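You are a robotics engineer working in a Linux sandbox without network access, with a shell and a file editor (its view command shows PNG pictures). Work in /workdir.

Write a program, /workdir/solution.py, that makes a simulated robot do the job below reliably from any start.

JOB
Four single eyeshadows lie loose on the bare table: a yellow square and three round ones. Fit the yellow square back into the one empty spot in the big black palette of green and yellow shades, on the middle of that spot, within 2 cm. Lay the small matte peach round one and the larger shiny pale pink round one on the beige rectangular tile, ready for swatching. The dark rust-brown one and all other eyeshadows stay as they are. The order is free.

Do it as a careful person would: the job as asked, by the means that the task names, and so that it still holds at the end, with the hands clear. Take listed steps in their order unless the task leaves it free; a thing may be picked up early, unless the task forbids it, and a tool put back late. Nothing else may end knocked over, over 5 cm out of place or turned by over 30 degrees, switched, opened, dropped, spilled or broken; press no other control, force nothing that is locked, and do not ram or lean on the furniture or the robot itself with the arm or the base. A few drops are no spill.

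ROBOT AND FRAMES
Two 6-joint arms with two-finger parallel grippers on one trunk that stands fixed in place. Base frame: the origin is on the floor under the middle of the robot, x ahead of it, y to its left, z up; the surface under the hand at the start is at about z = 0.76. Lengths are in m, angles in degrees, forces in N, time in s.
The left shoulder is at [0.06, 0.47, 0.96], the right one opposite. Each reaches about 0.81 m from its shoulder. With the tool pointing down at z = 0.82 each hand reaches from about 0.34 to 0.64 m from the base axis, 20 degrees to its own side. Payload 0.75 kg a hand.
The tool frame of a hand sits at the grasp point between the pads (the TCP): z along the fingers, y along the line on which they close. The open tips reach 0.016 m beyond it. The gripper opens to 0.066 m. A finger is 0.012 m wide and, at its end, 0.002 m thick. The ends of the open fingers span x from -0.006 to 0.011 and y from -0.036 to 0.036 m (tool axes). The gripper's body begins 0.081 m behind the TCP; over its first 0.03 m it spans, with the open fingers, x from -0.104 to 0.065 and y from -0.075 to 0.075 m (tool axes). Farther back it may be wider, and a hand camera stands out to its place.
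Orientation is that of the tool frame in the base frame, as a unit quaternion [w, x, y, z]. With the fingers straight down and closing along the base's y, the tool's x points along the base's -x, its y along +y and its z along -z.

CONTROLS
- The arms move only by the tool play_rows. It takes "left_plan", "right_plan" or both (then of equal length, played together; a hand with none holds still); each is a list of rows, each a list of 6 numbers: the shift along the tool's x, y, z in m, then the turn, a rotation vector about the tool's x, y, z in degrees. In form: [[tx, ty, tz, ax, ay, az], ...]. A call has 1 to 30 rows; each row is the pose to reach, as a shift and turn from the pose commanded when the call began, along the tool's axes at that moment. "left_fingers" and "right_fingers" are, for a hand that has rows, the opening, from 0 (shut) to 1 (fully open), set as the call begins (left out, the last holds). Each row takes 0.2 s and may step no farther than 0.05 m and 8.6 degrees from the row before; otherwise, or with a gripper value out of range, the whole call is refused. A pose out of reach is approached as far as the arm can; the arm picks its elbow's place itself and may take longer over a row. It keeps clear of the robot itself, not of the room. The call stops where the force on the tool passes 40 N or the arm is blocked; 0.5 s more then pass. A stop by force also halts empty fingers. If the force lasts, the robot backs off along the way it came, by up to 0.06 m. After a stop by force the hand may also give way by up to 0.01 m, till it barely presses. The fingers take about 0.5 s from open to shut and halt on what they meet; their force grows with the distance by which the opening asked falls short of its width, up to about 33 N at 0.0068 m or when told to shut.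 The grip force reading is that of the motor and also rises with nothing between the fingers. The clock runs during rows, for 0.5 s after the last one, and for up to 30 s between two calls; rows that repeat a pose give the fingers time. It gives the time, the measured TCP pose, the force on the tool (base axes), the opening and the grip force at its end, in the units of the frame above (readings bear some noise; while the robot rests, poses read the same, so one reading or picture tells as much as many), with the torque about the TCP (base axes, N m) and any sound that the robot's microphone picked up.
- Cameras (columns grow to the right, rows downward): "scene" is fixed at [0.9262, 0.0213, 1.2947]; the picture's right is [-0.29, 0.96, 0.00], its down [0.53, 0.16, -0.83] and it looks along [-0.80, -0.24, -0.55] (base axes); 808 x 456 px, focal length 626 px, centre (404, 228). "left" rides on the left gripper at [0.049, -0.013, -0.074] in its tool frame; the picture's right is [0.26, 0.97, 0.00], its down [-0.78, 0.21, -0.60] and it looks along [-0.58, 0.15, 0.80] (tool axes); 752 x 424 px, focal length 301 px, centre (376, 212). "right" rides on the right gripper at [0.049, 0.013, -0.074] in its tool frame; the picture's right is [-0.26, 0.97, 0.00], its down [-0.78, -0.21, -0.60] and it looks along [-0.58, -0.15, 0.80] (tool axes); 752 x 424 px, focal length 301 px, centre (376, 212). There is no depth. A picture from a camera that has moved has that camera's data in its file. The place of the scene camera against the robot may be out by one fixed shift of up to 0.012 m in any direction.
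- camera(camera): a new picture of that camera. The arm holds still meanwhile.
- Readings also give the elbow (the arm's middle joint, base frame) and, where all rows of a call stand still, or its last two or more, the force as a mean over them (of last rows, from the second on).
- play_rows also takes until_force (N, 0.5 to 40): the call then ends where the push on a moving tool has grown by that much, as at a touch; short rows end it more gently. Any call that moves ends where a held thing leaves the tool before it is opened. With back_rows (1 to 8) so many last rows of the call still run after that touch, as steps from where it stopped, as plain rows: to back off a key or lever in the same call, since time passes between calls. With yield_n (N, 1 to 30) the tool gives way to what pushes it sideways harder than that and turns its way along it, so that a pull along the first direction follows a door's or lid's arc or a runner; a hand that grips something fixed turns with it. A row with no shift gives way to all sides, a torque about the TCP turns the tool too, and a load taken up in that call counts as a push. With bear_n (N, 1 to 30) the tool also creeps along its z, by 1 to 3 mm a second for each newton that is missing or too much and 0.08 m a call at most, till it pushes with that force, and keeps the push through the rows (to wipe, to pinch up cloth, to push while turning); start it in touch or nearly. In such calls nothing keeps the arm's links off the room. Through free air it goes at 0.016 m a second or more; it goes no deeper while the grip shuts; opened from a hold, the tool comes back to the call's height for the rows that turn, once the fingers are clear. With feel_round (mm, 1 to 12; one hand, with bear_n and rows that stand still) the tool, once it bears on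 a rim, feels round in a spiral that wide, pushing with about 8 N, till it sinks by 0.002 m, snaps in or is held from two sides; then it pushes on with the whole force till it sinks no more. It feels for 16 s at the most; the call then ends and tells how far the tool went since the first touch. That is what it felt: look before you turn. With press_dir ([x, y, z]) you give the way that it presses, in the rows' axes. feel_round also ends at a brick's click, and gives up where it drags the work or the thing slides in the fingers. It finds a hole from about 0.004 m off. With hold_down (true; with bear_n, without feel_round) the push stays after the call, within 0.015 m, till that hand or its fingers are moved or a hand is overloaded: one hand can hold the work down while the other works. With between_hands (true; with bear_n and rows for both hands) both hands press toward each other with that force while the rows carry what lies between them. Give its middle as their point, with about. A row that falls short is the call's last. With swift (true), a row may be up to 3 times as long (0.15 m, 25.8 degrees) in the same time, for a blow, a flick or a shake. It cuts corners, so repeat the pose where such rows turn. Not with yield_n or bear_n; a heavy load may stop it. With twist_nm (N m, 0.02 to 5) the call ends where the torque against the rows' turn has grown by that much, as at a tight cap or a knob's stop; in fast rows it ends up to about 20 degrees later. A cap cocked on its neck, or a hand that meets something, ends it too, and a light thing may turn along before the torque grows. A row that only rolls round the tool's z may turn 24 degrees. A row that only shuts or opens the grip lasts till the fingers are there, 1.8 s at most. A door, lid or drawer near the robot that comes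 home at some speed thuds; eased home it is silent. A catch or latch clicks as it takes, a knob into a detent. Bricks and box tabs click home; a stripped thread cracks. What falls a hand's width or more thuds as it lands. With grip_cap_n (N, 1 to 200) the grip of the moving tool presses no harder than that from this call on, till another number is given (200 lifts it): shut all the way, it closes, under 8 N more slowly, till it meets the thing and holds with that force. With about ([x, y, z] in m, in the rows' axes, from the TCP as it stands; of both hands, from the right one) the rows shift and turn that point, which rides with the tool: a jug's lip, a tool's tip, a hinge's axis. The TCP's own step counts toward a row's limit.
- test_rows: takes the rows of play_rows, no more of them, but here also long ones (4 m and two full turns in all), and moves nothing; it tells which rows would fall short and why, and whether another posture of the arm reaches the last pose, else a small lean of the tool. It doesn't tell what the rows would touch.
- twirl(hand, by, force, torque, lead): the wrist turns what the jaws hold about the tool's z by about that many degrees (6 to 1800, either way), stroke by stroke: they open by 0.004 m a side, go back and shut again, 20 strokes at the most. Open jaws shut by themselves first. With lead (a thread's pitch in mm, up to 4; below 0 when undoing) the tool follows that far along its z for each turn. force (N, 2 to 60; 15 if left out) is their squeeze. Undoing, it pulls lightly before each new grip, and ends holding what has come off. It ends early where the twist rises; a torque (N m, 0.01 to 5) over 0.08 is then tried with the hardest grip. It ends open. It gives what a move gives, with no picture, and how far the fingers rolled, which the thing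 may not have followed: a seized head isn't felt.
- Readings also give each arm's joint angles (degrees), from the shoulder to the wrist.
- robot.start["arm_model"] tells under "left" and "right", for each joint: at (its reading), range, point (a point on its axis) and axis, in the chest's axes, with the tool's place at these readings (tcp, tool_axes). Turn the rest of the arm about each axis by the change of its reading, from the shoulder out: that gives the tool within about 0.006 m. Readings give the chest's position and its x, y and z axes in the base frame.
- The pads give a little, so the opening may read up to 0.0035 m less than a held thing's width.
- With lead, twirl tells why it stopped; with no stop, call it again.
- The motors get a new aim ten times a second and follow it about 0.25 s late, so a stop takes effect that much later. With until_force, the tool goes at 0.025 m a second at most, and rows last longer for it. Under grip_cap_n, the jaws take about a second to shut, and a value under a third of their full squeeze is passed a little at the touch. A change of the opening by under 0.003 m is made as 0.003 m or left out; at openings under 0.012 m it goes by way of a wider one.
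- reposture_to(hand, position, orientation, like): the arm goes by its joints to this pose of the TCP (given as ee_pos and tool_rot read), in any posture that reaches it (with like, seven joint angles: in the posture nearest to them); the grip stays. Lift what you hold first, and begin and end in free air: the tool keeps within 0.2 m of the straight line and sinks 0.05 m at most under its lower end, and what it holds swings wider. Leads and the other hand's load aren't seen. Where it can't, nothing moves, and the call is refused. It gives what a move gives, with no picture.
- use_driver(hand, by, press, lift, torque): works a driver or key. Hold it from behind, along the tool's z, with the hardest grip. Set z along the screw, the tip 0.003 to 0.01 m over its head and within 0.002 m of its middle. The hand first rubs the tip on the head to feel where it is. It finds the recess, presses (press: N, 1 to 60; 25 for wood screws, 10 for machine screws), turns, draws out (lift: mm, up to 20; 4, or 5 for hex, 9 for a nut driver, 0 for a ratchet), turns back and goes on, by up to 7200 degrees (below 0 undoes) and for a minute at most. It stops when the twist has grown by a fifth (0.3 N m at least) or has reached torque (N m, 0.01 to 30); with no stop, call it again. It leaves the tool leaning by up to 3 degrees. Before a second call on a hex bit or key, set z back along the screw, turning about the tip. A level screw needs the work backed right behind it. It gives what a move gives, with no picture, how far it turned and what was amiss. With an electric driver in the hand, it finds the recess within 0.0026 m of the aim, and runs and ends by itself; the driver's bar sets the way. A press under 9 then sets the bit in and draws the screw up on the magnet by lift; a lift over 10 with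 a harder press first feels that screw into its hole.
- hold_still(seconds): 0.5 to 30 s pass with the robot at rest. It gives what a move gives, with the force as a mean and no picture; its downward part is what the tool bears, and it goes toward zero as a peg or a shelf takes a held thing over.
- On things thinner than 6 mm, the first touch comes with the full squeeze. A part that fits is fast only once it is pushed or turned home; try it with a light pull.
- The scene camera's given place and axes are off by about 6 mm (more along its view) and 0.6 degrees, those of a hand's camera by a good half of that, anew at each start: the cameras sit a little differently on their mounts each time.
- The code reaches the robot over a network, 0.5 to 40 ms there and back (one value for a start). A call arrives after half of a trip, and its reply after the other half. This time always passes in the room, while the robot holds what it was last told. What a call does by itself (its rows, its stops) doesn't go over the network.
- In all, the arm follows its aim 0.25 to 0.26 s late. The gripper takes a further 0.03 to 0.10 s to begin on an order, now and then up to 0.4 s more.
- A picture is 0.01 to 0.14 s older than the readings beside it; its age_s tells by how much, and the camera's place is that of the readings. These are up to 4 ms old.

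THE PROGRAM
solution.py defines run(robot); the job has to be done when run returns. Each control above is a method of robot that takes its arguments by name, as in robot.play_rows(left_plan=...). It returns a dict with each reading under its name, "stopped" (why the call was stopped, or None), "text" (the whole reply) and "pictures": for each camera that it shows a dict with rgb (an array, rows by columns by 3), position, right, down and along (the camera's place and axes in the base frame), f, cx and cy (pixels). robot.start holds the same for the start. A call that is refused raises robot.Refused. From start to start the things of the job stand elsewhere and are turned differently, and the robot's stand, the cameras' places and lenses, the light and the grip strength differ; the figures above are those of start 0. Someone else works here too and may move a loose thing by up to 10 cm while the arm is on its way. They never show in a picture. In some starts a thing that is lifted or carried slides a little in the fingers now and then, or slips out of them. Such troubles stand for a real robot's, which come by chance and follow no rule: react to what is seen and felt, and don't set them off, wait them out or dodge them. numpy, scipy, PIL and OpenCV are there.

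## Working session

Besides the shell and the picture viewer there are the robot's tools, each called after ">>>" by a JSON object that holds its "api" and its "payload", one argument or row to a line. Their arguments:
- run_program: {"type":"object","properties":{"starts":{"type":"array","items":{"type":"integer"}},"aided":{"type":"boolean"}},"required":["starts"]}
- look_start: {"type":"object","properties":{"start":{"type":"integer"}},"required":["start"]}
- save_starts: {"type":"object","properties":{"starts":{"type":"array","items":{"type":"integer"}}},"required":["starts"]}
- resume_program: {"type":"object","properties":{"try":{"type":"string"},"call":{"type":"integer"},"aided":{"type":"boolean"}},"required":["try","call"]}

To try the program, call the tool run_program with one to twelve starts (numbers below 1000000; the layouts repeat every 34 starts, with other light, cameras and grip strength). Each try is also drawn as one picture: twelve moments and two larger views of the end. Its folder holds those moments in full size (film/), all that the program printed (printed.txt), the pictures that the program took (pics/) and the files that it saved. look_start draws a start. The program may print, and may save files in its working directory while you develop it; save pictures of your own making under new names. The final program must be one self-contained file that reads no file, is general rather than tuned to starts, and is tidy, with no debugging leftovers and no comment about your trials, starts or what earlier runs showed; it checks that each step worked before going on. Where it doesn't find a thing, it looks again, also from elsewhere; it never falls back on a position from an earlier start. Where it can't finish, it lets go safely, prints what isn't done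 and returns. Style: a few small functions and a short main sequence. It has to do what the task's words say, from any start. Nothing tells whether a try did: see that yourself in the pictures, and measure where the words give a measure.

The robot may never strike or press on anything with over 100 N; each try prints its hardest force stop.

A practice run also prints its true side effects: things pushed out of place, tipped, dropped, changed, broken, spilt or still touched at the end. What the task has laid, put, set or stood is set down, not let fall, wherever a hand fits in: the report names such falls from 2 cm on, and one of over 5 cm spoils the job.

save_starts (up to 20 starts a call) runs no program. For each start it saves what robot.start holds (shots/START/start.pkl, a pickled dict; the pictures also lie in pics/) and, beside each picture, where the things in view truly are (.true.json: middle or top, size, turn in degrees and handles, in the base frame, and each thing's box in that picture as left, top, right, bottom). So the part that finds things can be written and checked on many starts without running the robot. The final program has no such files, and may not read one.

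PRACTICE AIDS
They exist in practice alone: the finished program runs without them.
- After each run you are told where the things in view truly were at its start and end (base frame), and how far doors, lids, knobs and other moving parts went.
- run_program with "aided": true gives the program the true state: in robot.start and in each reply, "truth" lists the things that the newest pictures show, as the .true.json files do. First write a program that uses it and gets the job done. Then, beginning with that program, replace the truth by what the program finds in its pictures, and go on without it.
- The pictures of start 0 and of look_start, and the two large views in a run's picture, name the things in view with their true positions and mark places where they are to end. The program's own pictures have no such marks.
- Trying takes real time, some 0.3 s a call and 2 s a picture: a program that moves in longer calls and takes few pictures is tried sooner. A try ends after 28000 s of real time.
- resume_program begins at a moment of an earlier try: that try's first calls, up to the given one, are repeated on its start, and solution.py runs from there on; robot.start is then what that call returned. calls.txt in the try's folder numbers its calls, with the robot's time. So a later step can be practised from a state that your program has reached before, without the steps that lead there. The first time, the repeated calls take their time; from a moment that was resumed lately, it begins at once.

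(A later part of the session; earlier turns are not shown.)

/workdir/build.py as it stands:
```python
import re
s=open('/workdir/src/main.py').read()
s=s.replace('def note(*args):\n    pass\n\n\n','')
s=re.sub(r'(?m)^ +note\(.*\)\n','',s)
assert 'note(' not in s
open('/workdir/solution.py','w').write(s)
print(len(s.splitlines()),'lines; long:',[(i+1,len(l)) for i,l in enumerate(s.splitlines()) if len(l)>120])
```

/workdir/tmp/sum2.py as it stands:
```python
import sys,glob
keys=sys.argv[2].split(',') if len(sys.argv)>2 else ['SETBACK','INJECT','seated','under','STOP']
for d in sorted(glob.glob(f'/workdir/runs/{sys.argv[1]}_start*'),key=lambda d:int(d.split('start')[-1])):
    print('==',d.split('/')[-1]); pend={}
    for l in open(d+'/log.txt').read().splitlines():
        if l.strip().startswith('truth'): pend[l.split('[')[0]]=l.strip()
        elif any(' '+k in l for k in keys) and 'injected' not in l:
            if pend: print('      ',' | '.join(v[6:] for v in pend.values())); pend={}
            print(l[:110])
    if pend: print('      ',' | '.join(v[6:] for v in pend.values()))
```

```bash
cd /workdir && python tmp/sum2.py 017 2>/dev/null | head -150 | cut -c1-220
```

```text
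== 017_start7
        lemon matte [0.434, -0.321, 0.762] 130.0 |  peach matte [0.427, 0.003, 0.762] 79.0 | swatch tile [0.322, -0.114, 0.763] -78.0 | mon metallic [0.44, -0.139, 0.762] -112.0
 15   21.6 under 0.4065 0.4076 0.7600 0.7600 0.7635
        lemon matte [0.342, -0.163, 0.765] 134.0
 19   29.1 INJECT square [ 0.004  -0.0432]
 35   53.6 under 1.8438 -0.2784 0.7578 0.7600 0.7635
        lemon matte [0.331, -0.064, 0.766] 42.0
 39   63.7 INJECT square [0.0152 0.0361]
        lemon matte [0.331, -0.063, 0.766] 41.0
 57   90.4 under 0.2689 -0.6010 0.7678 0.7652 0.7692
        lemon matte [0.341, -0.106, 0.769] -33.0
 61   99.5 INJECT square [0.0191 0.0016]
        lemon matte [0.343, -0.103, 0.769] -33.0 | swatch tile [0.324, -0.111, 0.763] -78.0
 83  126.3 under -2.5643 0.3055 0.7676 0.7627 0.7664
 93  134.4 under 1.1868 -0.4485 0.7677 0.7636 0.7674
        lemon matte [0.532, -0.293, 0.766] -89.0
108  150.8 seated [2.0498 2.376 ] 0.7920 -1.6314 0.0409
112  159.9 seated [2.0044 2.3864] 0.7791 -1.5623 0.0452
== 017_start13
        lemon matte [0.359, -0.311, 0.762] 79.0 |  peach matte [0.375, -0.009, 0.762] 176.0 | swatch tile [0.412, -0.204, 0.763] -13.0 | mon metallic [0.41, -0.385, 0.762] 65.0
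 15   21.1 under -0.4467 -0.3548 0.7601 0.7600 0.7635
        lemon matte [0.46, -0.209, 0.766] 132.0
 20   30.4 INJECT square [ 0.0017 -0.0437]
 46   65.9 under -2.8551 0.3664 0.7709 0.7600 0.7635
 50   68.7 under -0.9933 1.0343 0.7713 0.7600 0.7635
 55   73.0 under 0.9260 -2.3161 0.7675 0.7600 0.7635
 55   73.0 SETBACK the fingers did not come down beside the pan
 75  101.1 under -3.6038 1.2927 0.7705 0.7600 0.7635
 80  105.7 under 1.1427 1.3055 0.7707 0.7600 0.7635
 85  110.2 under -0.4981 -1.0733 0.7708 0.7600 0.7635
 85  110.2 SETBACK the fingers did not come down beside the pan
105  138.4 under -4.8673 1.6909 0.7709 0.7600 0.7635
110  143.0 under -1.2978 0.7669 0.7711 0.7600 0.7635
115  147.3 under 2.1550 -0.9025 0.7677 0.7600 0.7635
115  147.3 SETBACK the fingers did not come down beside the pan
135  175.5 under -2.8599 1.4431 0.7709 0.7600 0.7635
140  180.1 under -0.4111 -0.1148 0.7715 0.7600 0.7635
145  184.4 under 1.2699 -0.3116 0.7681 0.7600 0.7635
145  184.4 SETBACK the fingers did not come down beside the pan
165  213.2 under -4.4441 1.1769 0.7708 0.7600 0.7635
170  217.7 under 1.1000 0.0649 0.7679 0.7600 0.7635
175  221.9 under 0.7785 -0.2872 0.7680 0.7600 0.7635
175  221.9 SETBACK the fingers did not come down beside the pan
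195  250.1 under -3.8629 1.3976 0.7709 0.7600 0.7635
200  254.5 under 0.1366 0.0770 0.7680 0.7600 0.7635
205  258.7 under 0.4456 -0.5186 0.7674 0.7600 0.7635
205  258.7 SETBACK the fingers did not come down beside the pan
224  285.2 under -2.0770 0.7131 0.7707 0.7600 0.7635
229  289.5 under 0.0611 0.3775 0.7682 0.7600 0.7635
234  293.6 under 0.9309 0.1542 0.7666 0.7600 0.7635
234  293.6 SETBACK the fingers did not come down beside the pan
254  322.0 under -3.2387 0.6825 0.7710 0.7600 0.7635
259  326.4 under 0.1414 1.4679 0.7684 0.7600 0.7635
264  330.3 under 0.4873 -0.9084 0.7650 0.7600 0.7635
264  330.3 SETBACK the fingers did not come down beside the pan
284  358.4 under -2.5494 0.8623 0.7704 0.7600 0.7635
289  362.7 under -0.4981 0.7636 0.7677 0.7600 0.7635
294  366.6 under 1.8687 -0.5019 0.7633 0.7600 0.7635
294  366.6 SETBACK the fingers did not come down beside the pan
314  395.2 under -2.1457 1.0148 0.7675 0.7600 0.7635
319  399.6 under -0.0576 1.3618 0.7660 0.7600 0.7635
324  403.8 under -0.1362 -0.8459 0.7636 0.7600 0.7635
324  403.8 SETBACK the fingers did not come down beside the pan
344  432.2 under -3.5139 1.6794 0.7712 0.7600 0.7635
349  436.2 under -0.0578 -0.1614 0.7653 0.7600 0.7635
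354  440.2 under -0.1399 0.4321 0.7643 0.7600 0.7635
354  440.2 SETBACK the fingers did not come down beside the pan
374  468.0 under -2.9850 1.4537 0.7666 0.7600 0.7635
379  472.0 under -0.4078 0.6220 0.7644 0.7600 0.7635
384  475.9 under 0.1314 0.2952 0.7625 0.7600 0.7635
384  475.9 SETBACK the fingers did not come down beside the pan
404  504.0 under -1.6919 1.5438 0.7642 0.7600 0.7635
409  508.0 under -1.5894 0.3323 0.7643 0.7600 0.7635
414  512.0 under -0.0530 0.9306 0.7628 0.7600 0.7635
414  512.0 SETBACK the fingers did not come down beside the pan
== 017_start21
        lemon matte [0.306, -0.295, 0.762] 168.0 |  peach matte [0.276, 0.013, 0.762] 174.0 | swatch tile [0.421, -0.012, 0.763] -171.0 | mon metallic [0.339, -0.275, 0.762] 165.0
 15   20.8 under 0.3336 -0.2052 0.7604 0.7600 0.7635
        lemon matte [0.469, -0.007, 0.767] -125.0
 20   32.3 INJECT square [-0.0029 -0.0455]
        lemon matte [0.467, -0.008, 0.767] -124.0
 42   59.3 under 1.1726 1.2044 0.7650 0.7641 0.7655
        lemon matte [0.36, 0.007, 0.762] -92.0
 46   66.3 INJECT square [0.0202 0.0367]
 62   87.7 under -0.1731 0.1329 0.7613 0.7600 0.7635
        lemon matte [0.414, 0.004, 0.769] -21.0
 66   97.1 INJECT square [0.0162 0.0016]
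 90  137.3 SETBACK the yellow square was not found
113  176.4 SETBACK the yellow square was not found
136  215.5 SETBACK the yellow square was not found
159  254.5 SETBACK the yellow square was not found
182  293.8 SETBACK the yellow square was not found
205  333.0 SETBACK the yellow square was not found
228  372.7 SETBACK the yellow square was not found
251  412.2 SETBACK the yellow square was not found
274  451.4 SETBACK the yellow square was not found
297  490.6 SETBACK the yellow square was not found
320  529.7 SETBACK the yellow square was not found
== 017_start32
        lemon matte [0.441, -0.332, 0.762] 76.0 |  peach matte [0.311, -0.115, 0.762] 12.0 | swatch tile [0.388, -0.231, 0.763] -58.0 | mon metallic [0.292, -0.165, 0.762] -71.0
 15   19.9 under -1.5384 -1.0287 0.7607 0.7600 0.7635
        lemon matte [0.411, -0.272, 0.766] 114.0
 19   28.6 INJECT square [ 0.0012 -0.0458]
        lemon matte [0.411, -0.272, 0.765] 117.0
 40   55.3 under 1.2888 -1.5237 0.7645 0.7621 0.7650
        lemon matte [0.385, -0.18, 0.766] 42.0
 44   66.1 INJECT square [0.0218 0.0313]
        lemon matte [0.385, -0.178, 0.765] 36.0
 62   90.7 under 0.4587 -0.6532 0.7635 0.7615 0.7656
        lemon matte [0.407, -0.218, 0.769] -68.0
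 66  101.2 INJECT square [0.0239 0.0021]
        lemon matte [0.41, -0.215, 0.769] -68.0 | swatch tile [0.391, -0.228, 0.763] -58.0
 88  126.1 under -0.5038 1.2951 0.7670 0.7616 0.7656
       swatch tile [0.392, -0.23, 0.763] -58.0 |  lemon matte [0.529, -0.294, 0.766] -89.0
111  146.8 seated [-1.2273  0.6017] -0.2027 -1.1285 0.0162
115  155.3 seated [-1.225   0.6066] -0.1659 -1.0788 0.0201
```

View /workdir/runs/017_start13/film.png

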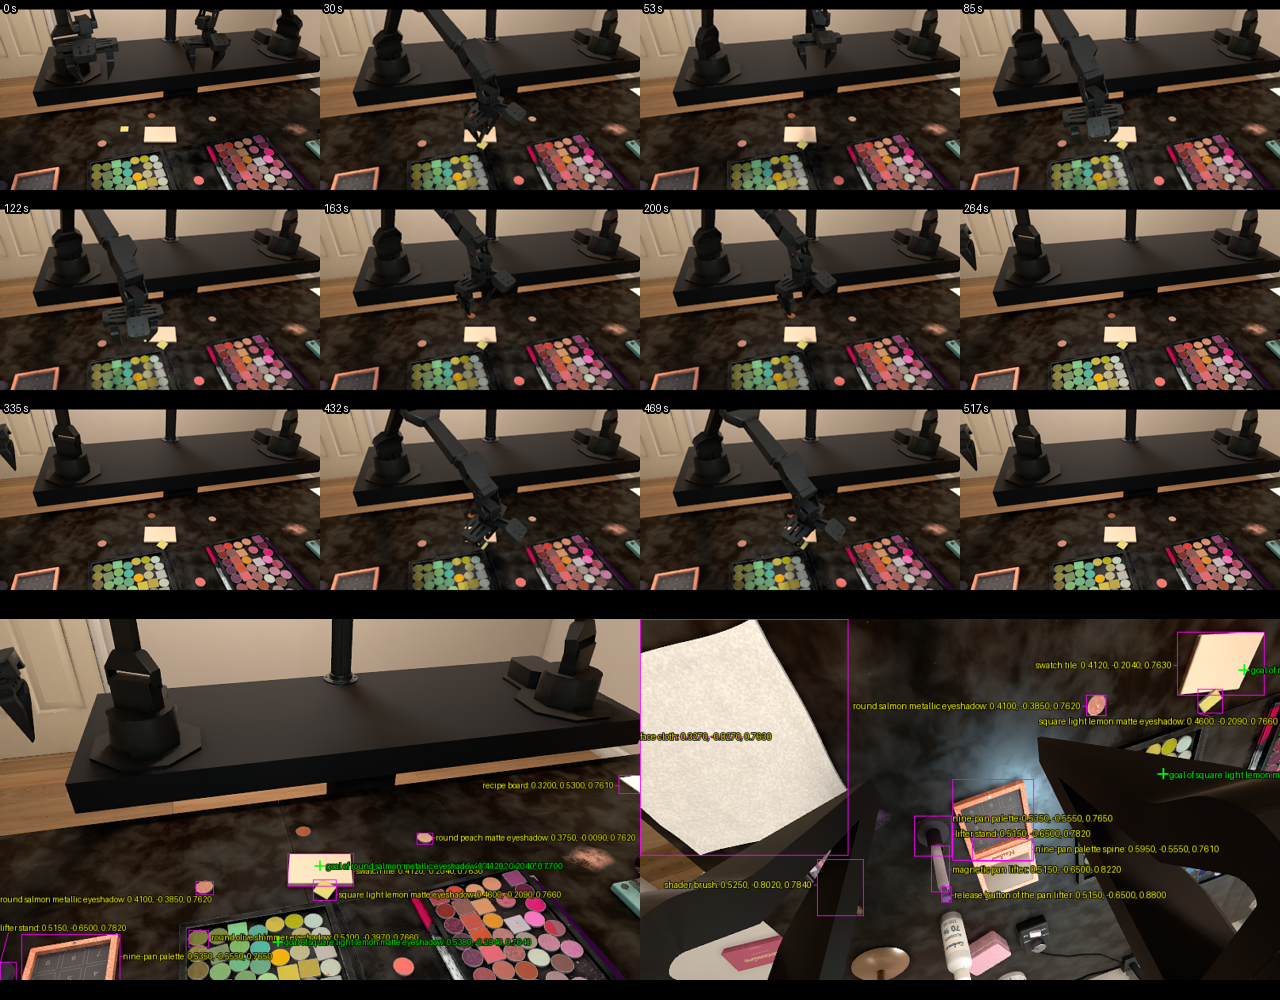

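```bash
cd /workdir && python build.py && md5sum solution.py && python tmp/res.py 014; python tmp/res.py 015; cat tmp/res.py; ls runs | tail -5; ls runs/017_start13
```

```text
1049 lines; long: []
b0461a8460203c1e0fb5e2c10069295d  solution.py
014_start6 142  192.8  ['18 stopped in row 9 (right hand): th', '34 the pan was not gripped', '79 the pan is not where it was']
014_start10  95  132.7  []
014_start13 116  166.5  ['11 the pan is not where it was', '103 a pale round pan was not found']
014_start15  90  124.8  []
014_start18  97  139.5  ['35 the pan is not where it was']
014_start20  92  132.2  []
014_start21 176  292.5  ['33 the pan is not where it was', '41 the pan is not where it was', '49 the pan is not where it was', '57 the pan is not where it was', '65 the pan is not where it was', '73 the pan is not where it was', '81 the pan is not where it was', '93 the pan is not where it was', '101 the pan is not where it was', '109 the pan is not where it was', '117 the pan is not where it was', '125 the pan is not where it was']
014_start25  91  125.3  []
014_start26 101  140.6  ['11 the pan is not where it was']
014_start27  88  123.5  []
014_start31 132  190.1  ['20 stopped in row 4 (right hand): th', '40 stopped in row 5 (right hand): th']
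014_start34  88  114.2  []
015_start4 113  147.2  ['11 the pan is not where it was']
015_start13 101  136.6  ['11 the pan is not where it was']
015_start17 104  142.2  ['66 the pan is not where it was']
015_start21  96  134.5  []
015_start23  89  127.0  []
015_start24  90  128.3  []
015_start28  89  135.1  []
015_start30 113  157.9  ['35 the pan is not where it was', '76 stopped in row 7 (right hand): th']
015_start32  90  118.0  []
015_start33 104  143.4  ['11 the pan is not where it was']
"""End state of aided debug runs, from the logged truth."""
import sys,glob,pickle,numpy as np
sys.path[:0]=['/workdir/src']
from main import box_distance
for d in sorted(glob.glob(f'/workdir/runs/{sys.argv[1]}_start*'),key=lambda d:int(d.split('start')[-1])):
    L=open(d+'/log.txt').read().splitlines()
    print(d.split('/')[-1],L[-1][:11],[l[:4].strip()+l[18:52] for l in L if 'SETBACK' in l])
016_start32
017_start13
017_start21
017_start32
017_start7
calls.txt
film
film.png
log.pkl
log.txt
pics
printed.txt
solution.py
```

>>> {"api": "run_program", "payload": {
  "starts": [100,101,102,103,104,105,106,107,108,109,110,111]
}}

```text
start 100: the program ran to its end; ended at 136 s after 103 calls; force stops 0; side effects: none; picture: runs/018_start100/film.png
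truly, at the start (base frame, m): square light lemon matte eyeshadow middle [0.441, -0.332, 0.762], turned 76.0 degrees; gap among the yellow eyeshadows top [0.531, -0.3, 0.764], turned -90.0 degrees; round peach matte eyeshadow middle [0.311, -0.115, 0.762], turned 12.0 degrees; swatch tile middle [0.388, -0.231, 0.763], turned -58.0 degrees; round salmon metallic eyeshadow middle [0.292, -0.165, 0.762], turned -71.0 degrees; round dusty rust matte eyeshadow middle [0.31, -0.21, 0.762], turned -90.0 degrees; square fern green matte eyeshadow middle [0.503, -0.35, 0.766], turned -90.0 degrees; round olive satin eyeshadow middle [0.507, -0.376, 0.766], turned -90.0 degrees; round olive shimmer eyeshadow middle [0.504, -0.403, 0.766], turned -90.0 degrees; round mustard satin eyeshadow middle [0.503, -0.298, 0.766], turned -90.0 degrees; round jade satin eyeshadow middle [0.513, -0.323, 0.766], turned -90.0 degrees; round chartreuse shimmer eyeshadow middle [0.503, -0.272, 0.766], turned -90.0 degrees; round apricot satin eyeshadow middle [0.523, 0.034, 0.785], turned -90.0 degrees; round scarlet matte eyeshadow middle [0.521, -0.023, 0.779], turned -90.0 degrees; round apricot matte eyeshadow middle [0.527, 0.005, 0.782], turned -90.0 degrees; square dusty raspberry satin eyeshadow middle [0.524, 0.07, 0.788], turned -90.0 degrees
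truly, at the end (base frame, m): square light lemon matte eyeshadow middle [0.53, -0.295, 0.766], turned 88.0 degrees; gap among the yellow eyeshadows top [0.531, -0.3, 0.764], turned -90.0 degrees; round peach matte eyeshadow middle [0.364, -0.247, 0.769], turned 0.0 degrees; swatch tile middle [0.388, -0.231, 0.763], turned -58.0 degrees; round salmon metallic eyeshadow middle [0.401, -0.222, 0.769], turned -89.0 degrees; release button of the pan lifter middle [0.515, -0.65, 0.88], slid to -0.0 (shut 0.0, open 0.01); recipe board middle [0.32, 0.53, 0.761], turned -90.0 degrees; magnetic pan lifter middle [0.515, -0.65, 0.822], turned -90.0 degrees; rubber stamp middle [0.415, 0.48, 0.799], turned -90.0 degrees; lifter stand middle [0.515, -0.65, 0.782], turned -90.0 degrees; face cloth middle [0.327, -0.827, 0.763], its own corners [[0.224, -0.72, 0.763], [0.219, -0.924, 0.763], [0.424, -0.93, 0.763], [0.43, -0.727, 0.764]], 100% lying open; nine-pan palette middle [0.535, -0.555, 0.765], turned -180.0 degrees; shader brush middle [0.525, -0.802, 0.784], turned 0.0 degrees; kitchen scale middle [0.59, 0.535, 0.769], turned -90.0 degrees; brush rest middle [0.525, -0.815, 0.773], turned -90.0 degrees; round olive shimmer eyeshadow middle [0.504, -0.403, 0.766], turned -90.0 degrees
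truly, parts that move: release button of the pan lifter slides from 0 (shut) to 10 (open) mm: -0 at the start, -0 to -0 on the way, -0 at the end; nine-pan palette spine turns from 0 (shut) to 90 (open) degrees: -0 at the start, -0 to -0 on the way, -0 at the end
Setback: the pan is not where it was
Done.

start 101: the program ran to its end; ended at 129 s after 91 calls; force stops 0; side effects: none; picture: runs/018_start101/film.png
truly, at the start (base frame, m): square light lemon matte eyeshadow middle [0.345, -0.29, 0.762], turned -70.0 degrees; gap among the yellow eyeshadows top [0.531, -0.3, 0.764], turned -90.0 degrees; round peach matte eyeshadow middle [0.354, -0.08, 0.762], turned 118.0 degrees; swatch tile middle [0.43, -0.084, 0.763], turned 15.0 degrees; round salmon metallic eyeshadow middle [0.446, -0.266, 0.762], turned 126.0 degrees; round dusty rust matte eyeshadow middle [0.31, -0.21, 0.762], turned -90.0 degrees; round scarlet matte eyeshadow middle [0.521, -0.023, 0.779], turned -90.0 degrees; square brick satin eyeshadow middle [0.521, -0.05, 0.776], turned -91.0 degrees; round apricot satin eyeshadow middle [0.523, 0.034, 0.785], turned -90.0 degrees; round apricot matte eyeshadow middle [0.527, 0.005, 0.782], turned -90.0 degrees; square dusty raspberry satin eyeshadow middle [0.524, 0.07, 0.788], turned -90.0 degrees; square rosewood shimmer eyeshadow middle [0.549, -0.025, 0.779], turned -91.0 degrees; round brick satin eyeshadow middle [0.547, -0.052, 0.776], turned -90.0 degrees; square fern green matte eyeshadow middle [0.503, -0.35, 0.766], turned -90.0 degrees; round olive satin eyeshadow middle [0.507, -0.376, 0.766], turned -90.0 degrees; round olive shimmer eyeshadow middle [0.504, -0.403, 0.766], turned -90.0 degrees
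truly, at the end (base frame, m): square light lemon matte eyeshadow middle [0.531, -0.295, 0.766], turned -89.0 degrees; gap among the yellow eyeshadows top [0.531, -0.3, 0.764], turned -90.0 degrees; round peach matte eyeshadow middle [0.424, -0.105, 0.769], turned 115.0 degrees; swatch tile middle [0.43, -0.084, 0.763], turned 16.0 degrees; round salmon metallic eyeshadow middle [0.425, -0.066, 0.769], turned 145.0 degrees; release button of the pan lifter middle [0.515, -0.65, 0.88], slid to -0.0 (shut 0.0, open 0.01); recipe board middle [0.32, 0.53, 0.761], turned -90.0 degrees; magnetic pan lifter middle [0.515, -0.65, 0.822], turned -90.0 degrees; rubber stamp middle [0.415, 0.48, 0.799], turned -90.0 degrees; lifter stand middle [0.515, -0.65, 0.782], turned -90.0 degrees; face cloth middle [0.327, -0.827, 0.763], its own corners [[0.224, -0.72, 0.763], [0.219, -0.924, 0.763], [0.424, -0.93, 0.763], [0.43, -0.727, 0.764]], 100% lying open; kitchen scale tare button middle [0.504, 0.48, 0.779], slid to -0.0 (shut 0.0, open 0.002); nine-pan palette middle [0.535, -0.555, 0.765], turned -180.0 degrees; shader brush middle [0.525, -0.802, 0.784], turned 0.0 degrees; kitchen scale middle [0.59, 0.535, 0.769], turned -90.0 degrees; brush rest middle [0.525, -0.815, 0.773], turned -90.0 degrees
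truly, parts that move: release button of the pan lifter slides from 0 (shut) to 10 (open) mm: -0 at the start, -0 to -0 on the way, -0 at the end; kitchen scale tare button slides from 0 (shut) to 2 (open) mm: -0 at the start, -0 to -0 on the way, -0 at the end
Done.

start 102: the program ran to its end; ended at 154 s after 123 calls; force stops 0; side effects: none; picture: runs/018_start102/film.png
truly, at the start (base frame, m): square light lemon matte eyeshadow middle [0.393, -0.395, 0.762], turned -93.0 degrees; gap among the yellow eyeshadows top [0.531, -0.3, 0.764], turned -90.0 degrees; round peach matte eyeshadow middle [0.371, -0.061, 0.762], turned 75.0 degrees; swatch tile middle [0.406, -0.273, 0.763], turned 152.0 degrees; round salmon metallic eyeshadow middle [0.281, -0.287, 0.762], turned -148.0 degrees; round olive shimmer eyeshadow middle [0.504, -0.403, 0.766], turned -90.0 degrees; round olive satin eyeshadow middle [0.507, -0.376, 0.766], turned -90.0 degrees; round dusty rust matte eyeshadow middle [0.31, -0.21, 0.762], turned -90.0 degrees; square fern green matte eyeshadow middle [0.503, -0.35, 0.766], turned -90.0 degrees; round khaki glitter eyeshadow middle [0.531, -0.404, 0.766], turned -90.0 degrees; square moss matte eyeshadow middle [0.537, -0.376, 0.766], turned -81.0 degrees; round leaf green satin eyeshadow middle [0.53, -0.349, 0.766], turned -90.0 degrees; round jade satin eyeshadow middle [0.513, -0.323, 0.766], turned -90.0 degrees; round olive metallic eyeshadow middle [0.557, -0.403, 0.766], turned -90.0 degrees; nine-pan palette middle [0.535, -0.555, 0.765], turned -180.0 degrees; round mustard satin eyeshadow middle [0.503, -0.298, 0.766], turned -90.0 degrees
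truly, at the end (base frame, m): square light lemon matte eyeshadow middle [0.529, -0.294, 0.766], turned -85.0 degrees; gap among the yellow eyeshadows top [0.532, -0.3, 0.764], turned -90.0 degrees; round peach matte eyeshadow middle [0.421, -0.256, 0.769], turned 53.0 degrees; swatch tile middle [0.408, -0.275, 0.763], turned 152.0 degrees; round salmon metallic eyeshadow middle [0.397, -0.293, 0.769], turned -159.0 degrees; release button of the pan lifter middle [0.515, -0.65, 0.88], slid to -0.0 (shut 0.0, open 0.01); recipe board middle [0.32, 0.53, 0.761], turned -90.0 degrees; magnetic pan lifter middle [0.515, -0.65, 0.822], turned -90.0 degrees; rubber stamp middle [0.415, 0.48, 0.799], turned -90.0 degrees; lifter stand middle [0.515, -0.65, 0.782], turned -90.0 degrees; face cloth middle [0.327, -0.827, 0.763], its own corners [[0.224, -0.72, 0.763], [0.219, -0.924, 0.763], [0.424, -0.93, 0.763], [0.43, -0.727, 0.764]], 100% lying open; kitchen scale tare button middle [0.504, 0.48, 0.779], slid to -0.0 (shut 0.0, open 0.002); nine-pan palette middle [0.535, -0.555, 0.765], turned -180.0 degrees; shader brush middle [0.525, -0.802, 0.784], turned 0.0 degrees; kitchen scale middle [0.59, 0.535, 0.769], turned -90.0 degrees; brush rest middle [0.525, -0.815, 0.773], turned -90.0 degrees
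truly, parts that move: kitchen scale tare button slides from 0 (shut) to 2 (open) mm: -0 at the start, -0 to -0 on the way, -0 at the end; nine-pan palette spine turns from 0 (shut) to 90 (open) degrees: -0 at the start, -0 to -0 on the way, -0 at the end; release button of the pan lifter slides from 0 (shut) to 10 (open) mm: -0 at the start, -0 to -0 on the way, -0 at the end
Setback: stopped in row 8 (right hand): the held thing left the tool; the commanded pose is now the measured one
Done.

start 103: the program ran to its end; ended at 139 s after 88 calls; force stops 0; side effects: none; picture: runs/018_start103/film.png
truly, at the start (base frame, m): square light lemon matte eyeshadow middle [0.298, -0.391, 0.762], turned 80.0 degrees; gap among the yellow eyeshadows top [0.531, -0.3, 0.764], turned -90.0 degrees; round peach matte eyeshadow middle [0.46, 0.034, 0.762], turned 113.0 degrees; swatch tile middle [0.31, -0.101, 0.763], turned 27.0 degrees; round salmon metallic eyeshadow middle [0.38, -0.315, 0.762], turned 110.0 degrees; round dusty rust matte eyeshadow middle [0.31, -0.21, 0.762], turned -90.0 degrees; release button of the pan lifter middle [0.515, -0.65, 0.88], slid to -0.0 (shut 0.0, open 0.01); round scarlet matte eyeshadow middle [0.521, -0.024, 0.779], turned -90.0 degrees; square brick satin eyeshadow middle [0.521, -0.05, 0.776], turned -91.0 degrees; round olive shimmer eyeshadow middle [0.504, -0.403, 0.766], turned -90.0 degrees; round apricot matte eyeshadow middle [0.527, 0.005, 0.782], turned -90.0 degrees; round apricot satin eyeshadow middle [0.523, 0.034, 0.785], turned -90.0 degrees; round olive satin eyeshadow middle [0.507, -0.377, 0.766], turned -90.0 degrees; square dusty raspberry satin eyeshadow middle [0.524, 0.07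, 0.788], turned -90.0 degrees; magnetic pan lifter middle [0.515, -0.65, 0.822], turned -90.0 degrees; round khaki glitter eyeshadow middle [0.531, -0.404, 0.766], turned -90.0 degrees
truly, at the end (base frame, m): square light lemon matte eyeshadow middle [0.533, -0.294, 0.766], turned 88.0 degrees; gap among the yellow eyeshadows top [0.531, -0.3, 0.764], turned -90.0 degrees; round peach matte eyeshadow middle [0.321, -0.119, 0.769], turned 64.0 degrees; swatch tile middle [0.311, -0.102, 0.763], turned 27.0 degrees; round salmon metallic eyeshadow middle [0.301, -0.084, 0.769], turned 139.0 degrees; release button of the pan lifter middle [0.515, -0.65, 0.88], slid to -0.0 (shut 0.0, open 0.01); magnetic pan lifter middle [0.515, -0.65, 0.822], turned -90.0 degrees; lifter stand middle [0.515, -0.65, 0.782], turned -90.0 degrees; face cloth middle [0.327, -0.827, 0.763], its own corners [[0.224, -0.72, 0.763], [0.219, -0.924, 0.763], [0.424, -0.93, 0.763], [0.429, -0.727, 0.764]], 100% lying open; nine-pan palette middle [0.535, -0.555, 0.765], turned 180.0 degrees; shader brush middle [0.525, -0.802, 0.784], turned 0.0 degrees; brush rest middle [0.525, -0.815, 0.773], turned -90.0 degrees; round olive shimmer eyeshadow middle [0.504, -0.403, 0.766], turned -90.0 degrees; nine-pan palette spine middle [0.595, -0.555, 0.761], turned to -0.0 degrees (shut 0.0, open 90.0); blending brush middle [0.525, -0.828, 0.784], turned 0.0 degrees; round khaki glitter eyeshadow middle [0.531, -0.404, 0.766], turned -90.0 degrees
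truly, parts that move: release button of the pan lifter slides from 0 (shut) to 10 (open) mm: -0 at the start, -0 to -0 on the way, -0 at the end; nine-pan palette spine turns from 0 (shut) to 90 (open) degrees: -0 at the start, -0 to -0 on the way, -0 at the end
Setback: stopped in row 3 (right hand): the held thing left the tool; the commanded pose is now the measured one
Done.

start 104: the program ran to its end; ended at 156 s after 105 calls; force stops 0; side effects: none; picture: runs/018_start104/film.png
truly, at the start (base frame, m): square light lemon matte eyeshadow middle [0.389, -0.237, 0.762], turned -96.0 degrees; gap among the yellow eyeshadows top [0.531, -0.3, 0.764], turned -90.0 degrees; round peach matte eyeshadow middle [0.283, -0.09, 0.762], turned -30.0 degrees; swatch tile middle [0.378, -0.051, 0.763], turned 174.0 degrees; round salmon metallic eyeshadow middle [0.274, -0.293, 0.762], turned -104.0 degrees; round olive shimmer eyeshadow middle [0.504, -0.403, 0.766], turned -90.0 degrees; round olive satin eyeshadow middle [0.507, -0.376, 0.766], turned -90.0 degrees; square fern green matte eyeshadow middle [0.503, -0.35, 0.766], turned -90.0 degrees; round dusty rust matte eyeshadow middle [0.31, -0.21, 0.762], turned -90.0 degrees; round khaki glitter eyeshadow middle [0.531, -0.404, 0.766], turned -90.0 degrees; round jade satin eyeshadow middle [0.513, -0.323, 0.766], turned -90.0 degrees; square moss matte eyeshadow middle [0.537, -0.376, 0.766], turned -81.0 degrees; round leaf green satin eyeshadow middle [0.53, -0.349, 0.766], turned -90.0 degrees; round mustard satin eyeshadow middle [0.503, -0.298, 0.766], turned -90.0 degrees; round olive metallic eyeshadow middle [0.557, -0.403, 0.766], turned -90.0 degrees; round scarlet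 matte eyeshadow middle [0.521, -0.023, 0.779], turned -90.0 degrees
truly, at the end (base frame, m): square light lemon matte eyeshadow middle [0.529, -0.295, 0.766], turned -90.0 degrees; gap among the yellow eyeshadows top [0.531, -0.3, 0.764], turned -90.0 degrees; round peach matte eyeshadow middle [0.377, -0.073, 0.769], turned -44.0 degrees; swatch tile middle [0.381, -0.053, 0.763], turned 175.0 degrees; round salmon metallic eyeshadow middle [0.382, -0.035, 0.769], turned -94.0 degrees; release button of the pan lifter middle [0.515, -0.65, 0.88], slid to -0.0 (shut 0.0, open 0.01); magnetic pan lifter middle [0.515, -0.65, 0.822], turned -90.0 degrees; lifter stand middle [0.515, -0.65, 0.782], turned -90.0 degrees; face cloth middle [0.327, -0.827, 0.763], its own corners [[0.224, -0.72, 0.763], [0.219, -0.924, 0.763], [0.424, -0.93, 0.763], [0.43, -0.727, 0.764]], 100% lying open; nine-pan palette middle [0.535, -0.555, 0.765], turned -180.0 degrees; shader brush middle [0.525, -0.802, 0.784], turned 0.0 degrees; round olive shimmer eyeshadow middle [0.504, -0.403, 0.766], turned -90.0 degrees; nine-pan palette spine middle [0.595, -0.555, 0.761], turned to -0.0 degrees (shut 0.0, open 90.0); brush rest middle [0.525, -0.815, 0.773], turned -90.0 degrees; blending brush middle [0.525, -0.827, 0.784], turned 0.0 degrees; round khaki glitter eyeshadow middle [0.531, -0.404, 0.766], turned -90.0 degrees
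truly, parts that move: nine-pan palette spine turns from 0 (shut) to 90 (open) degrees: -0 at the start, -0 to -0 on the way, -0 at the end; release button of the pan lifter slides from 0 (shut) to 10 (open) mm: -0 at the start, -0 to -0 on the way, -0 at the end
Setback: stopped in row 6 (right hand): the held thing left the tool; the commanded pose is now the measured one
Setback: stopped in row 3 (right hand): the held thing left the tool; the commanded pose is now the measured one
Done.

start 105: the program ran to its end; ended at 125 s after 87 calls; force stops 0; side effects: none; picture: runs/018_start105/film.png
truly, at the start (base frame, m): square light lemon matte eyeshadow middle [0.303, -0.309, 0.762], turned -141.0 degrees; gap among the yellow eyeshadows top [0.531, -0.3, 0.764], turned -90.0 degrees; round peach matte eyeshadow middle [0.299, -0.078, 0.762], turned 3.0 degrees; swatch tile middle [0.402, -0.124, 0.763], turned -130.0 degrees; round salmon metallic eyeshadow middle [0.334, -0.369, 0.762], turned -44.0 degrees; round olive shimmer eyeshadow middle [0.504, -0.403, 0.766], turned -90.0 degrees; round olive satin eyeshadow middle [0.507, -0.376, 0.766], turned -90.0 degrees; square fern green matte eyeshadow middle [0.503, -0.35, 0.766], turned -90.0 degrees; round dusty rust matte eyeshadow middle [0.31, -0.21, 0.762], turned -90.0 degrees; round khaki glitter eyeshadow middle [0.531, -0.404, 0.766], turned -90.0 degrees; square moss matte eyeshadow middle [0.537, -0.376, 0.766], turned -81.0 degrees; round leaf green satin eyeshadow middle [0.53, -0.349, 0.766], turned -90.0 degrees; round jade satin eyeshadow middle [0.513, -0.323, 0.766], turned -90.0 degrees; round olive metallic eyeshadow middle [0.557, -0.403, 0.766], turned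 -90.0 degrees; round mustard satin eyeshadow middle [0.503, -0.298, 0.766], turned -90.0 degrees; round scarlet matte eyeshadow middle [0.521, -0.023, 0.779], turned -90.0 degrees
truly, at the end (base frame, m): square light lemon matte eyeshadow middle [0.531, -0.295, 0.766], turned 180.0 degrees; gap among the yellow eyeshadows top [0.531, -0.3, 0.764], turned -90.0 degrees; round peach matte eyeshadow middle [0.417, -0.136, 0.769], turned -10.0 degrees; swatch tile middle [0.402, -0.123, 0.763], turned -130.0 degrees; round salmon metallic eyeshadow middle [0.389, -0.109, 0.769], turned -19.0 degrees; release button of the pan lifter middle [0.515, -0.65, 0.88], slid to -0.0 (shut 0.0, open 0.01); recipe board middle [0.32, 0.53, 0.761], turned -90.0 degrees; rubber stamp middle [0.415, 0.48, 0.799], turned -90.0 degrees; magnetic pan lifter middle [0.515, -0.65, 0.822], turned -90.0 degrees; lifter stand middle [0.515, -0.65, 0.782], turned -90.0 degrees; face cloth middle [0.327, -0.827, 0.763], its own corners [[0.224, -0.72, 0.763], [0.219, -0.924, 0.763], [0.424, -0.93, 0.763], [0.43, -0.727, 0.764]], 100% lying open; kitchen scale tare button middle [0.504, 0.48, 0.779], slid to -0.0 (shut 0.0, open 0.002); nine-pan palette middle [0.535, -0.555, 0.765], turned -180.0 degrees; shader brush middle [0.525, -0.802, 0.784], turned 0.0 degrees; kitchen scale middle [0.59, 0.535, 0.769], turned -90.0 degrees; brush rest middle [0.525, -0.815, 0.773], turned -90.0 degrees
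truly, parts that move: kitchen scale tare button slides from 0 (shut) to 2 (open) mm: -0 at the start, -0 to -0 on the way, -0 at the end; nine-pan palette spine turns from 0 (shut) to 90 (open) degrees: -0 at the start, -0 to -0 on the way, -0 at the end; release button of the pan lifter slides from 0 (shut) to 10 (open) mm: -0 at the start, -0 to -0 on the way, -0 at the end
Done.

start 106: the program ran to its end; ended at 126 s after 90 calls; force stops 0; side effects: none; picture: runs/018_start106/film.png
truly, at the start (base frame, m): square light lemon matte eyeshadow middle [0.329, -0.374, 0.762], turned -174.0 degrees; gap among the yellow eyeshadows top [0.531, -0.3, 0.764], turned -90.0 degrees; round peach matte eyeshadow middle [0.351, -0.019, 0.762], turned 127.0 degrees; swatch tile middle [0.376, -0.155, 0.763], turned -161.0 degrees; round salmon metallic eyeshadow middle [0.304, -0.283, 0.762], turned 91.0 degrees; round dusty rust matte eyeshadow middle [0.31, -0.21, 0.762], turned -90.0 degrees; square brick satin eyeshadow middle [0.521, -0.05, 0.776], turned -91.0 degrees; round scarlet matte eyeshadow middle [0.521, -0.023, 0.779], turned -90.0 degrees; round apricot matte eyeshadow middle [0.527, 0.005, 0.782], turned -90.0 degrees; round apricot satin eyeshadow middle [0.523, 0.034, 0.785], turned -90.0 degrees; square dusty raspberry satin eyeshadow middle [0.524, 0.07, 0.788], turned -90.0 degrees; round brick satin eyeshadow middle [0.547, -0.052, 0.776], turned -90.0 degrees; square rosewood shimmer eyeshadow middle [0.549, -0.025, 0.779], turned -91.0 degrees; square apricot matte eyeshadow middle [0.557, 0.001, 0.782], turned -91.0 degrees; round deep watermelon pink matte eyeshadow middle [0.557, 0.036, 0.785], turned -90.0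 degrees; round burgundy metallic eyeshadow middle [0.551, 0.07, 0.788], turned -90.0 degrees
truly, at the end (base frame, m): square light lemon matte eyeshadow middle [0.53, -0.295, 0.766], turned -178.0 degrees; gap among the yellow eyeshadows top [0.531, -0.3, 0.764], turned -90.0 degrees; round peach matte eyeshadow middle [0.385, -0.177, 0.769], turned 113.0 degrees; swatch tile middle [0.377, -0.157, 0.763], turned -161.0 degrees; round salmon metallic eyeshadow middle [0.369, -0.138, 0.769], turned 101.0 degrees; release button of the pan lifter middle [0.515, -0.65, 0.88], slid to -0.0 (shut 0.0, open 0.01); recipe board middle [0.32, 0.53, 0.761], turned -90.0 degrees; magnetic pan lifter middle [0.515, -0.65, 0.822], turned -90.0 degrees; lifter stand middle [0.515, -0.65, 0.782], turned -90.0 degrees; face cloth middle [0.327, -0.827, 0.763], its own corners [[0.224, -0.72, 0.763], [0.219, -0.924, 0.763], [0.424, -0.93, 0.763], [0.43, -0.727, 0.764]], 100% lying open; nine-pan palette middle [0.535, -0.555, 0.765], turned -180.0 degrees; shader brush middle [0.525, -0.802, 0.784], turned 0.0 degrees; kitchen scale middle [0.59, 0.535, 0.769], turned -90.0 degrees; brush rest middle [0.525, -0.815, 0.773], turned -90.0 degrees; round olive shimmer eyeshadow middle [0.504, -0.403, 0.766], turned -90.0 degrees; nine-pan palette spine middle [0.595, -0.555, 0.761], turned to -0.0 degrees (shut 0.0, open 90.0)
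truly, parts that move: nine-pan palette spine turns from 0 (shut) to 90 (open) degrees: -0 at the start, -0 to -0 on the way, -0 at the end; release button of the pan lifter slides from 0 (shut) to 10 (open) mm: -0 at the start, -0 to -0 on the way, -0 at the end
Done.

start 107: the program ran to its end; ended at 407 s after 278 calls; force stops 0; side effects: none; picture: runs/018_start107/film.png
truly, at the start (base frame, m): square light lemon matte eyeshadow middle [0.311, -0.178, 0.762], turned 51.0 degrees; gap among the yellow eyeshadows top [0.531, -0.2, 0.764], turned -90.0 degrees; round peach matte eyeshadow middle [0.404, 0.188, 0.762], turned -57.0 degrees; swatch tile middle [0.379, 0.063, 0.763], turned 16.0 degrees; round salmon metallic eyeshadow middle [0.44, -0.169, 0.762], turned 48.0 degrees; round apricot satin eyeshadow middle [0.523, 0.134, 0.785], turned -90.0 degrees; round scarlet matte eyeshadow middle [0.521, 0.076, 0.779], turned -90.0 degrees; round apricot matte eyeshadow middle [0.527, 0.105, 0.782], turned -90.0 degrees; round dusty rust matte eyeshadow middle [0.31, -0.11, 0.762], turned -90.0 degrees; square dusty raspberry satin eyeshadow middle [0.524, 0.17, 0.788], turned -90.0 degrees; square brick satin eyeshadow middle [0.521, 0.05, 0.776], turned -91.0 degrees; round mustard satin eyeshadow middle [0.503, -0.199, 0.766], turned -90.0 degrees; round chartreuse shimmer eyeshadow middle [0.503, -0.172, 0.766], turned -90.0 degrees; square fern green matte eyeshadow middle [0.503, -0.25, 0.766], turned -90.0 degrees; round jade satin eyeshadow middle [0.513, -0.223, 0.766], turned -90.0 degrees; square rosewood shimmer eyeshadow middle [0.549, 0.075, 0.779], turned -91.0 degrees
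truly, at the end (base frame, m): square light lemon matte eyeshadow middle [0.529, -0.196, 0.766], turned 0.0 degrees; gap among the yellow eyeshadows top [0.531, -0.2, 0.764], turned -90.0 degrees; round peach matte eyeshadow middle [0.404, 0.188, 0.762], turned -57.0 degrees; swatch tile middle [0.379, 0.063, 0.763], turned 16.0 degrees; round salmon metallic eyeshadow middle [0.418, -0.147, 0.762], turned 48.0 degrees; rubber stamp middle [0.415, 0.58, 0.799], turned -90.0 degrees; recipe board middle [0.32, 0.63, 0.761], turned -90.0 degrees; release button of the pan lifter middle [0.515, -0.55, 0.88], slid to -0.0 (shut 0.0, open 0.01); face cloth middle [0.327, -0.727, 0.763], its own corners [[0.224, -0.62, 0.763], [0.219, -0.824, 0.763], [0.424, -0.83, 0.763], [0.429, -0.627, 0.764]], 100% lying open; magnetic pan lifter middle [0.515, -0.55, 0.822], turned -90.0 degrees; lifter stand middle [0.515, -0.55, 0.782], turned -90.0 degrees; shader brush middle [0.525, -0.702, 0.784], turned 0.0 degrees; brush rest middle [0.525, -0.715, 0.773], turned -90.0 degrees; blending brush middle [0.525, -0.728, 0.784], turned 0.0 degrees; kitchen scale middle [0.59, 0.635, 0.769], turned -90.0 degrees; nine-pan palette middle [0.535, -0.455, 0.765], turned 180.0 degrees
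truly, parts that move: nine-pan palette spine turns from 0 (shut) to 90 (open) degrees: -0 at the start, -0 to -0 on the way, -0 at the end; release button of the pan lifter slides from 0 (shut) to 10 (open) mm: -0 at the start, -0 to -0 on the way, -0 at the end
Setback: the pan is not where it was
Setback: stopped in row 6 (right hand): the held thing left the tool; the commanded pose is now the measured one
Setback: stopped in row 3 (right hand): the held thing left the tool; the commanded pose is now the measured one
Setback: stopped in row 3 (right hand): the held thing left the tool; the commanded pose is now the measured one
Setback: stopped in row 3 (right hand): the held thing left the tool; the commanded pose is now the measured one
Setback: the pan was not gripped
Setback: the pan was not gripped
Setback: the pan was not gripped
Setback: the pan was not gripped
Setback: the pan was not gripped
Setback: the pan was not gripped
Setback: the pan was not gripped
Setback: stopped in row 3 (right hand): the held thing left the tool; the commanded pose is now the measured one
Setback: the pan was not gripped
Setback: the pan was not gripped
Setback: the pan was not gripped
Not done: laying the round ones on the tile

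start 108: the program ran to its end; ended at 136 s after 98 calls; force stops 0; side effects: none; picture: runs/018_start108/film.png
truly, at the start (base frame, m): square light lemon matte eyeshadow middle [0.351, -0.363, 0.762], turned 28.0 degrees; gap among the yellow eyeshadows top [0.531, -0.3, 0.764], turned -90.0 degrees; round peach matte eyeshadow middle [0.326, 0.023, 0.762], turned 75.0 degrees; swatch tile middle [0.316, -0.068, 0.763], turned 173.0 degrees; round salmon metallic eyeshadow middle [0.374, -0.244, 0.762], turned -153.0 degrees; round dusty rust matte eyeshadow middle [0.31, -0.21, 0.762], turned -90.0 degrees; round scarlet matte eyeshadow middle [0.521, -0.023, 0.779], turned -90.0 degrees; square brick satin eyeshadow middle [0.521, -0.05, 0.776], turned -91.0 degrees; round apricot matte eyeshadow middle [0.527, 0.005, 0.782], turned -90.0 degrees; round apricot satin eyeshadow middle [0.523, 0.034, 0.785], turned -90.0 degrees; square dusty raspberry satin eyeshadow middle [0.524, 0.07, 0.788], turned -90.0 degrees; square rosewood shimmer eyeshadow middle [0.549, -0.025, 0.779], turned -91.0 degrees; round brick satin eyeshadow middle [0.547, -0.052, 0.776], turned -90.0 degrees; square fern green matte eyeshadow middle [0.503, -0.35, 0.766], turned -90.0 degrees; round mustard satin eyeshadow middle [0.503, -0.298, 0.766], turned -90.0 degrees; square apricot matte eyeshadow middle [0.557, 0.001, 0.782], turned -91.0 degrees
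truly, at the end (base frame, m): square light lemon matte eyeshadow middle [0.531, -0.294, 0.766], turned 0.0 degrees; gap among the yellow eyeshadows top [0.531, -0.3, 0.764], turned -90.0 degrees; round peach matte eyeshadow middle [0.317, -0.09, 0.769], turned 70.0 degrees; swatch tile middle [0.319, -0.069, 0.763], turned 173.0 degrees; round salmon metallic eyeshadow middle [0.319, -0.05, 0.769], turned -134.0 degrees; release button of the pan lifter middle [0.515, -0.65, 0.88], slid to -0.0 (shut 0.0, open 0.01); recipe board middle [0.32, 0.53, 0.761], turned -90.0 degrees; magnetic pan lifter middle [0.515, -0.65, 0.822], turned -90.0 degrees; rubber stamp middle [0.415, 0.48, 0.799], turned -90.0 degrees; lifter stand middle [0.515, -0.65, 0.782], turned -90.0 degrees; kitchen scale tare button middle [0.504, 0.48, 0.779], slid to -0.0 (shut 0.0, open 0.002); face cloth middle [0.327, -0.827, 0.763], its own corners [[0.224, -0.72, 0.763], [0.219, -0.924, 0.763], [0.424, -0.93, 0.763], [0.43, -0.727, 0.764]], 100% lying open; nine-pan palette middle [0.535, -0.555, 0.765], turned -180.0 degrees; shader brush middle [0.525, -0.802, 0.784], turned 0.0 degrees; kitchen scale middle [0.59, 0.535, 0.769], turned -90.0 degrees; brush rest middle [0.525, -0.815, 0.773], turned -90.0 degrees
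truly, parts that move: kitchen scale tare button slides from 0 (shut) to 2 (open) mm: -0 at the start, -0 to -0 on the way, -0 at the end; nine-pan palette spine turns from 0 (shut) to 90 (open) degrees: -0 at the start, -0 to -0 on the way, -0 at the end; release button of the pan lifter slides from 0 (shut) to 10 (open) mm: -0 at the start, -0 to -0 on the way, -0 at the end
Done.

start 109: the program ran to its end; ended at 125 s after 89 calls; force stops 0; side effects: none; picture: runs/018_start109/film.png
truly, at the start (base frame, m): square light lemon matte eyeshadow middle [0.434, -0.321, 0.762], turned 130.0 degrees; gap among the yellow eyeshadows top [0.531, -0.3, 0.764], turned -90.0 degrees; round peach matte eyeshadow middle [0.427, 0.003, 0.762], turned 79.0 degrees; swatch tile middle [0.322, -0.114, 0.763], turned -78.0 degrees; round salmon metallic eyeshadow middle [0.44, -0.139, 0.762], turned -112.0 degrees; round apricot satin eyeshadow middle [0.523, 0.034, 0.785], turned -90.0 degrees; square dusty raspberry satin eyeshadow middle [0.524, 0.07, 0.788], turned -90.0 degrees; round apricot matte eyeshadow middle [0.527, 0.005, 0.782], turned -90.0 degrees; round scarlet matte eyeshadow middle [0.521, -0.023, 0.779], turned -90.0 degrees; square brick satin eyeshadow middle [0.521, -0.05, 0.776], turned -91.0 degrees; round burgundy metallic eyeshadow middle [0.551, 0.07, 0.788], turned -90.0 degrees; round deep watermelon pink matte eyeshadow middle [0.557, 0.036, 0.785], turned -90.0 degrees; square rosewood shimmer eyeshadow middle [0.549, -0.025, 0.779], turned -91.0 degrees; square apricot matte eyeshadow middle [0.557, 0.001, 0.782], turned -91.0 degrees; round olive shimmer eyeshadow middle [0.504, -0.403, 0.766], turned -90.0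 degrees; round brick satin eyeshadow middle [0.547, -0.052, 0.776], turned -90.0 degrees
truly, at the end (base frame, m): square light lemon matte eyeshadow middle [0.53, -0.295, 0.766], turned 90.0 degrees; gap among the yellow eyeshadows top [0.531, -0.299, 0.764], turned -90.0 degrees; round peach matte eyeshadow middle [0.303, -0.12, 0.769], turned 85.0 degrees; swatch tile middle [0.324, -0.115, 0.763], turned -78.0 degrees; round salmon metallic eyeshadow middle [0.342, -0.11, 0.769], turned -100.0 degrees; release button of the pan lifter middle [0.515, -0.65, 0.88], slid to -0.0 (shut 0.0, open 0.01); recipe board middle [0.32, 0.53, 0.761], turned -90.0 degrees; rubber stamp middle [0.415, 0.48, 0.799], turned -90.0 degrees; magnetic pan lifter middle [0.515, -0.65, 0.822], turned -90.0 degrees; lifter stand middle [0.515, -0.65, 0.782], turned -90.0 degrees; face cloth middle [0.327, -0.827, 0.763], its own corners [[0.224, -0.72, 0.763], [0.219, -0.924, 0.763], [0.424, -0.93, 0.763], [0.43, -0.727, 0.764]], 100% lying open; kitchen scale tare button middle [0.504, 0.48, 0.779], slid to -0.0 (shut 0.0, open 0.002); nine-pan palette middle [0.535, -0.555, 0.765], turned -180.0 degrees; shader brush middle [0.525, -0.802, 0.784], turned 0.0 degrees; kitchen scale middle [0.59, 0.535, 0.769], turned -90.0 degrees; brush rest middle [0.525, -0.815, 0.773], turned -90.0 degrees
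truly, parts that move: kitchen scale tare button slides from 0 (shut) to 2 (open) mm: -0 at the start, -0 to -0 on the way, -0 at the end; release button of the pan lifter slides from 0 (shut) to 10 (open) mm: -0 at the start, -0 to -0 on the way, -0 at the end
Done.

start 110: the program ran to its end; ended at 430 s after 370 calls; force stops 0; side effects: none; picture: runs/018_start110/film.png
truly, at the start (base frame, m): square light lemon matte eyeshadow middle [0.335, -0.287, 0.762], turned -129.0 degrees; gap among the yellow eyeshadows top [0.531, -0.3, 0.764], turned -90.0 degrees; round peach matte eyeshadow middle [0.439, -0.039, 0.762], turned -144.0 degrees; swatch tile middle [0.389, -0.217, 0.763], turned 101.0 degrees; round salmon metallic eyeshadow middle [0.315, -0.157, 0.762], turned -160.0 degrees; round apricot satin eyeshadow middle [0.523, 0.034, 0.785], turned -90.0 degrees; round scarlet matte eyeshadow middle [0.521, -0.023, 0.779], turned -90.0 degrees; round apricot matte eyeshadow middle [0.527, 0.005, 0.782], turned -90.0 degrees; square brick satin eyeshadow middle [0.521, -0.05, 0.776], turned -91.0 degrees; square dusty raspberry satin eyeshadow middle [0.524, 0.07, 0.788], turned -90.0 degrees; round olive shimmer eyeshadow middle [0.504, -0.403, 0.766], turned -90.0 degrees; round olive satin eyeshadow middle [0.507, -0.376, 0.766], turned -90.0 degrees; square fern green matte eyeshadow middle [0.503, -0.35, 0.766], turned -90.0 degrees; square rosewood shimmer eyeshadow middle [0.549, -0.025, 0.779], turned -91.0 degrees; square apricot matte eyeshadow middle [0.557, 0.001, 0.782], turned -91.0 degrees; round brick satin eyeshadow middle [0.547, -0.052, 0.776], turned -90.0 degrees
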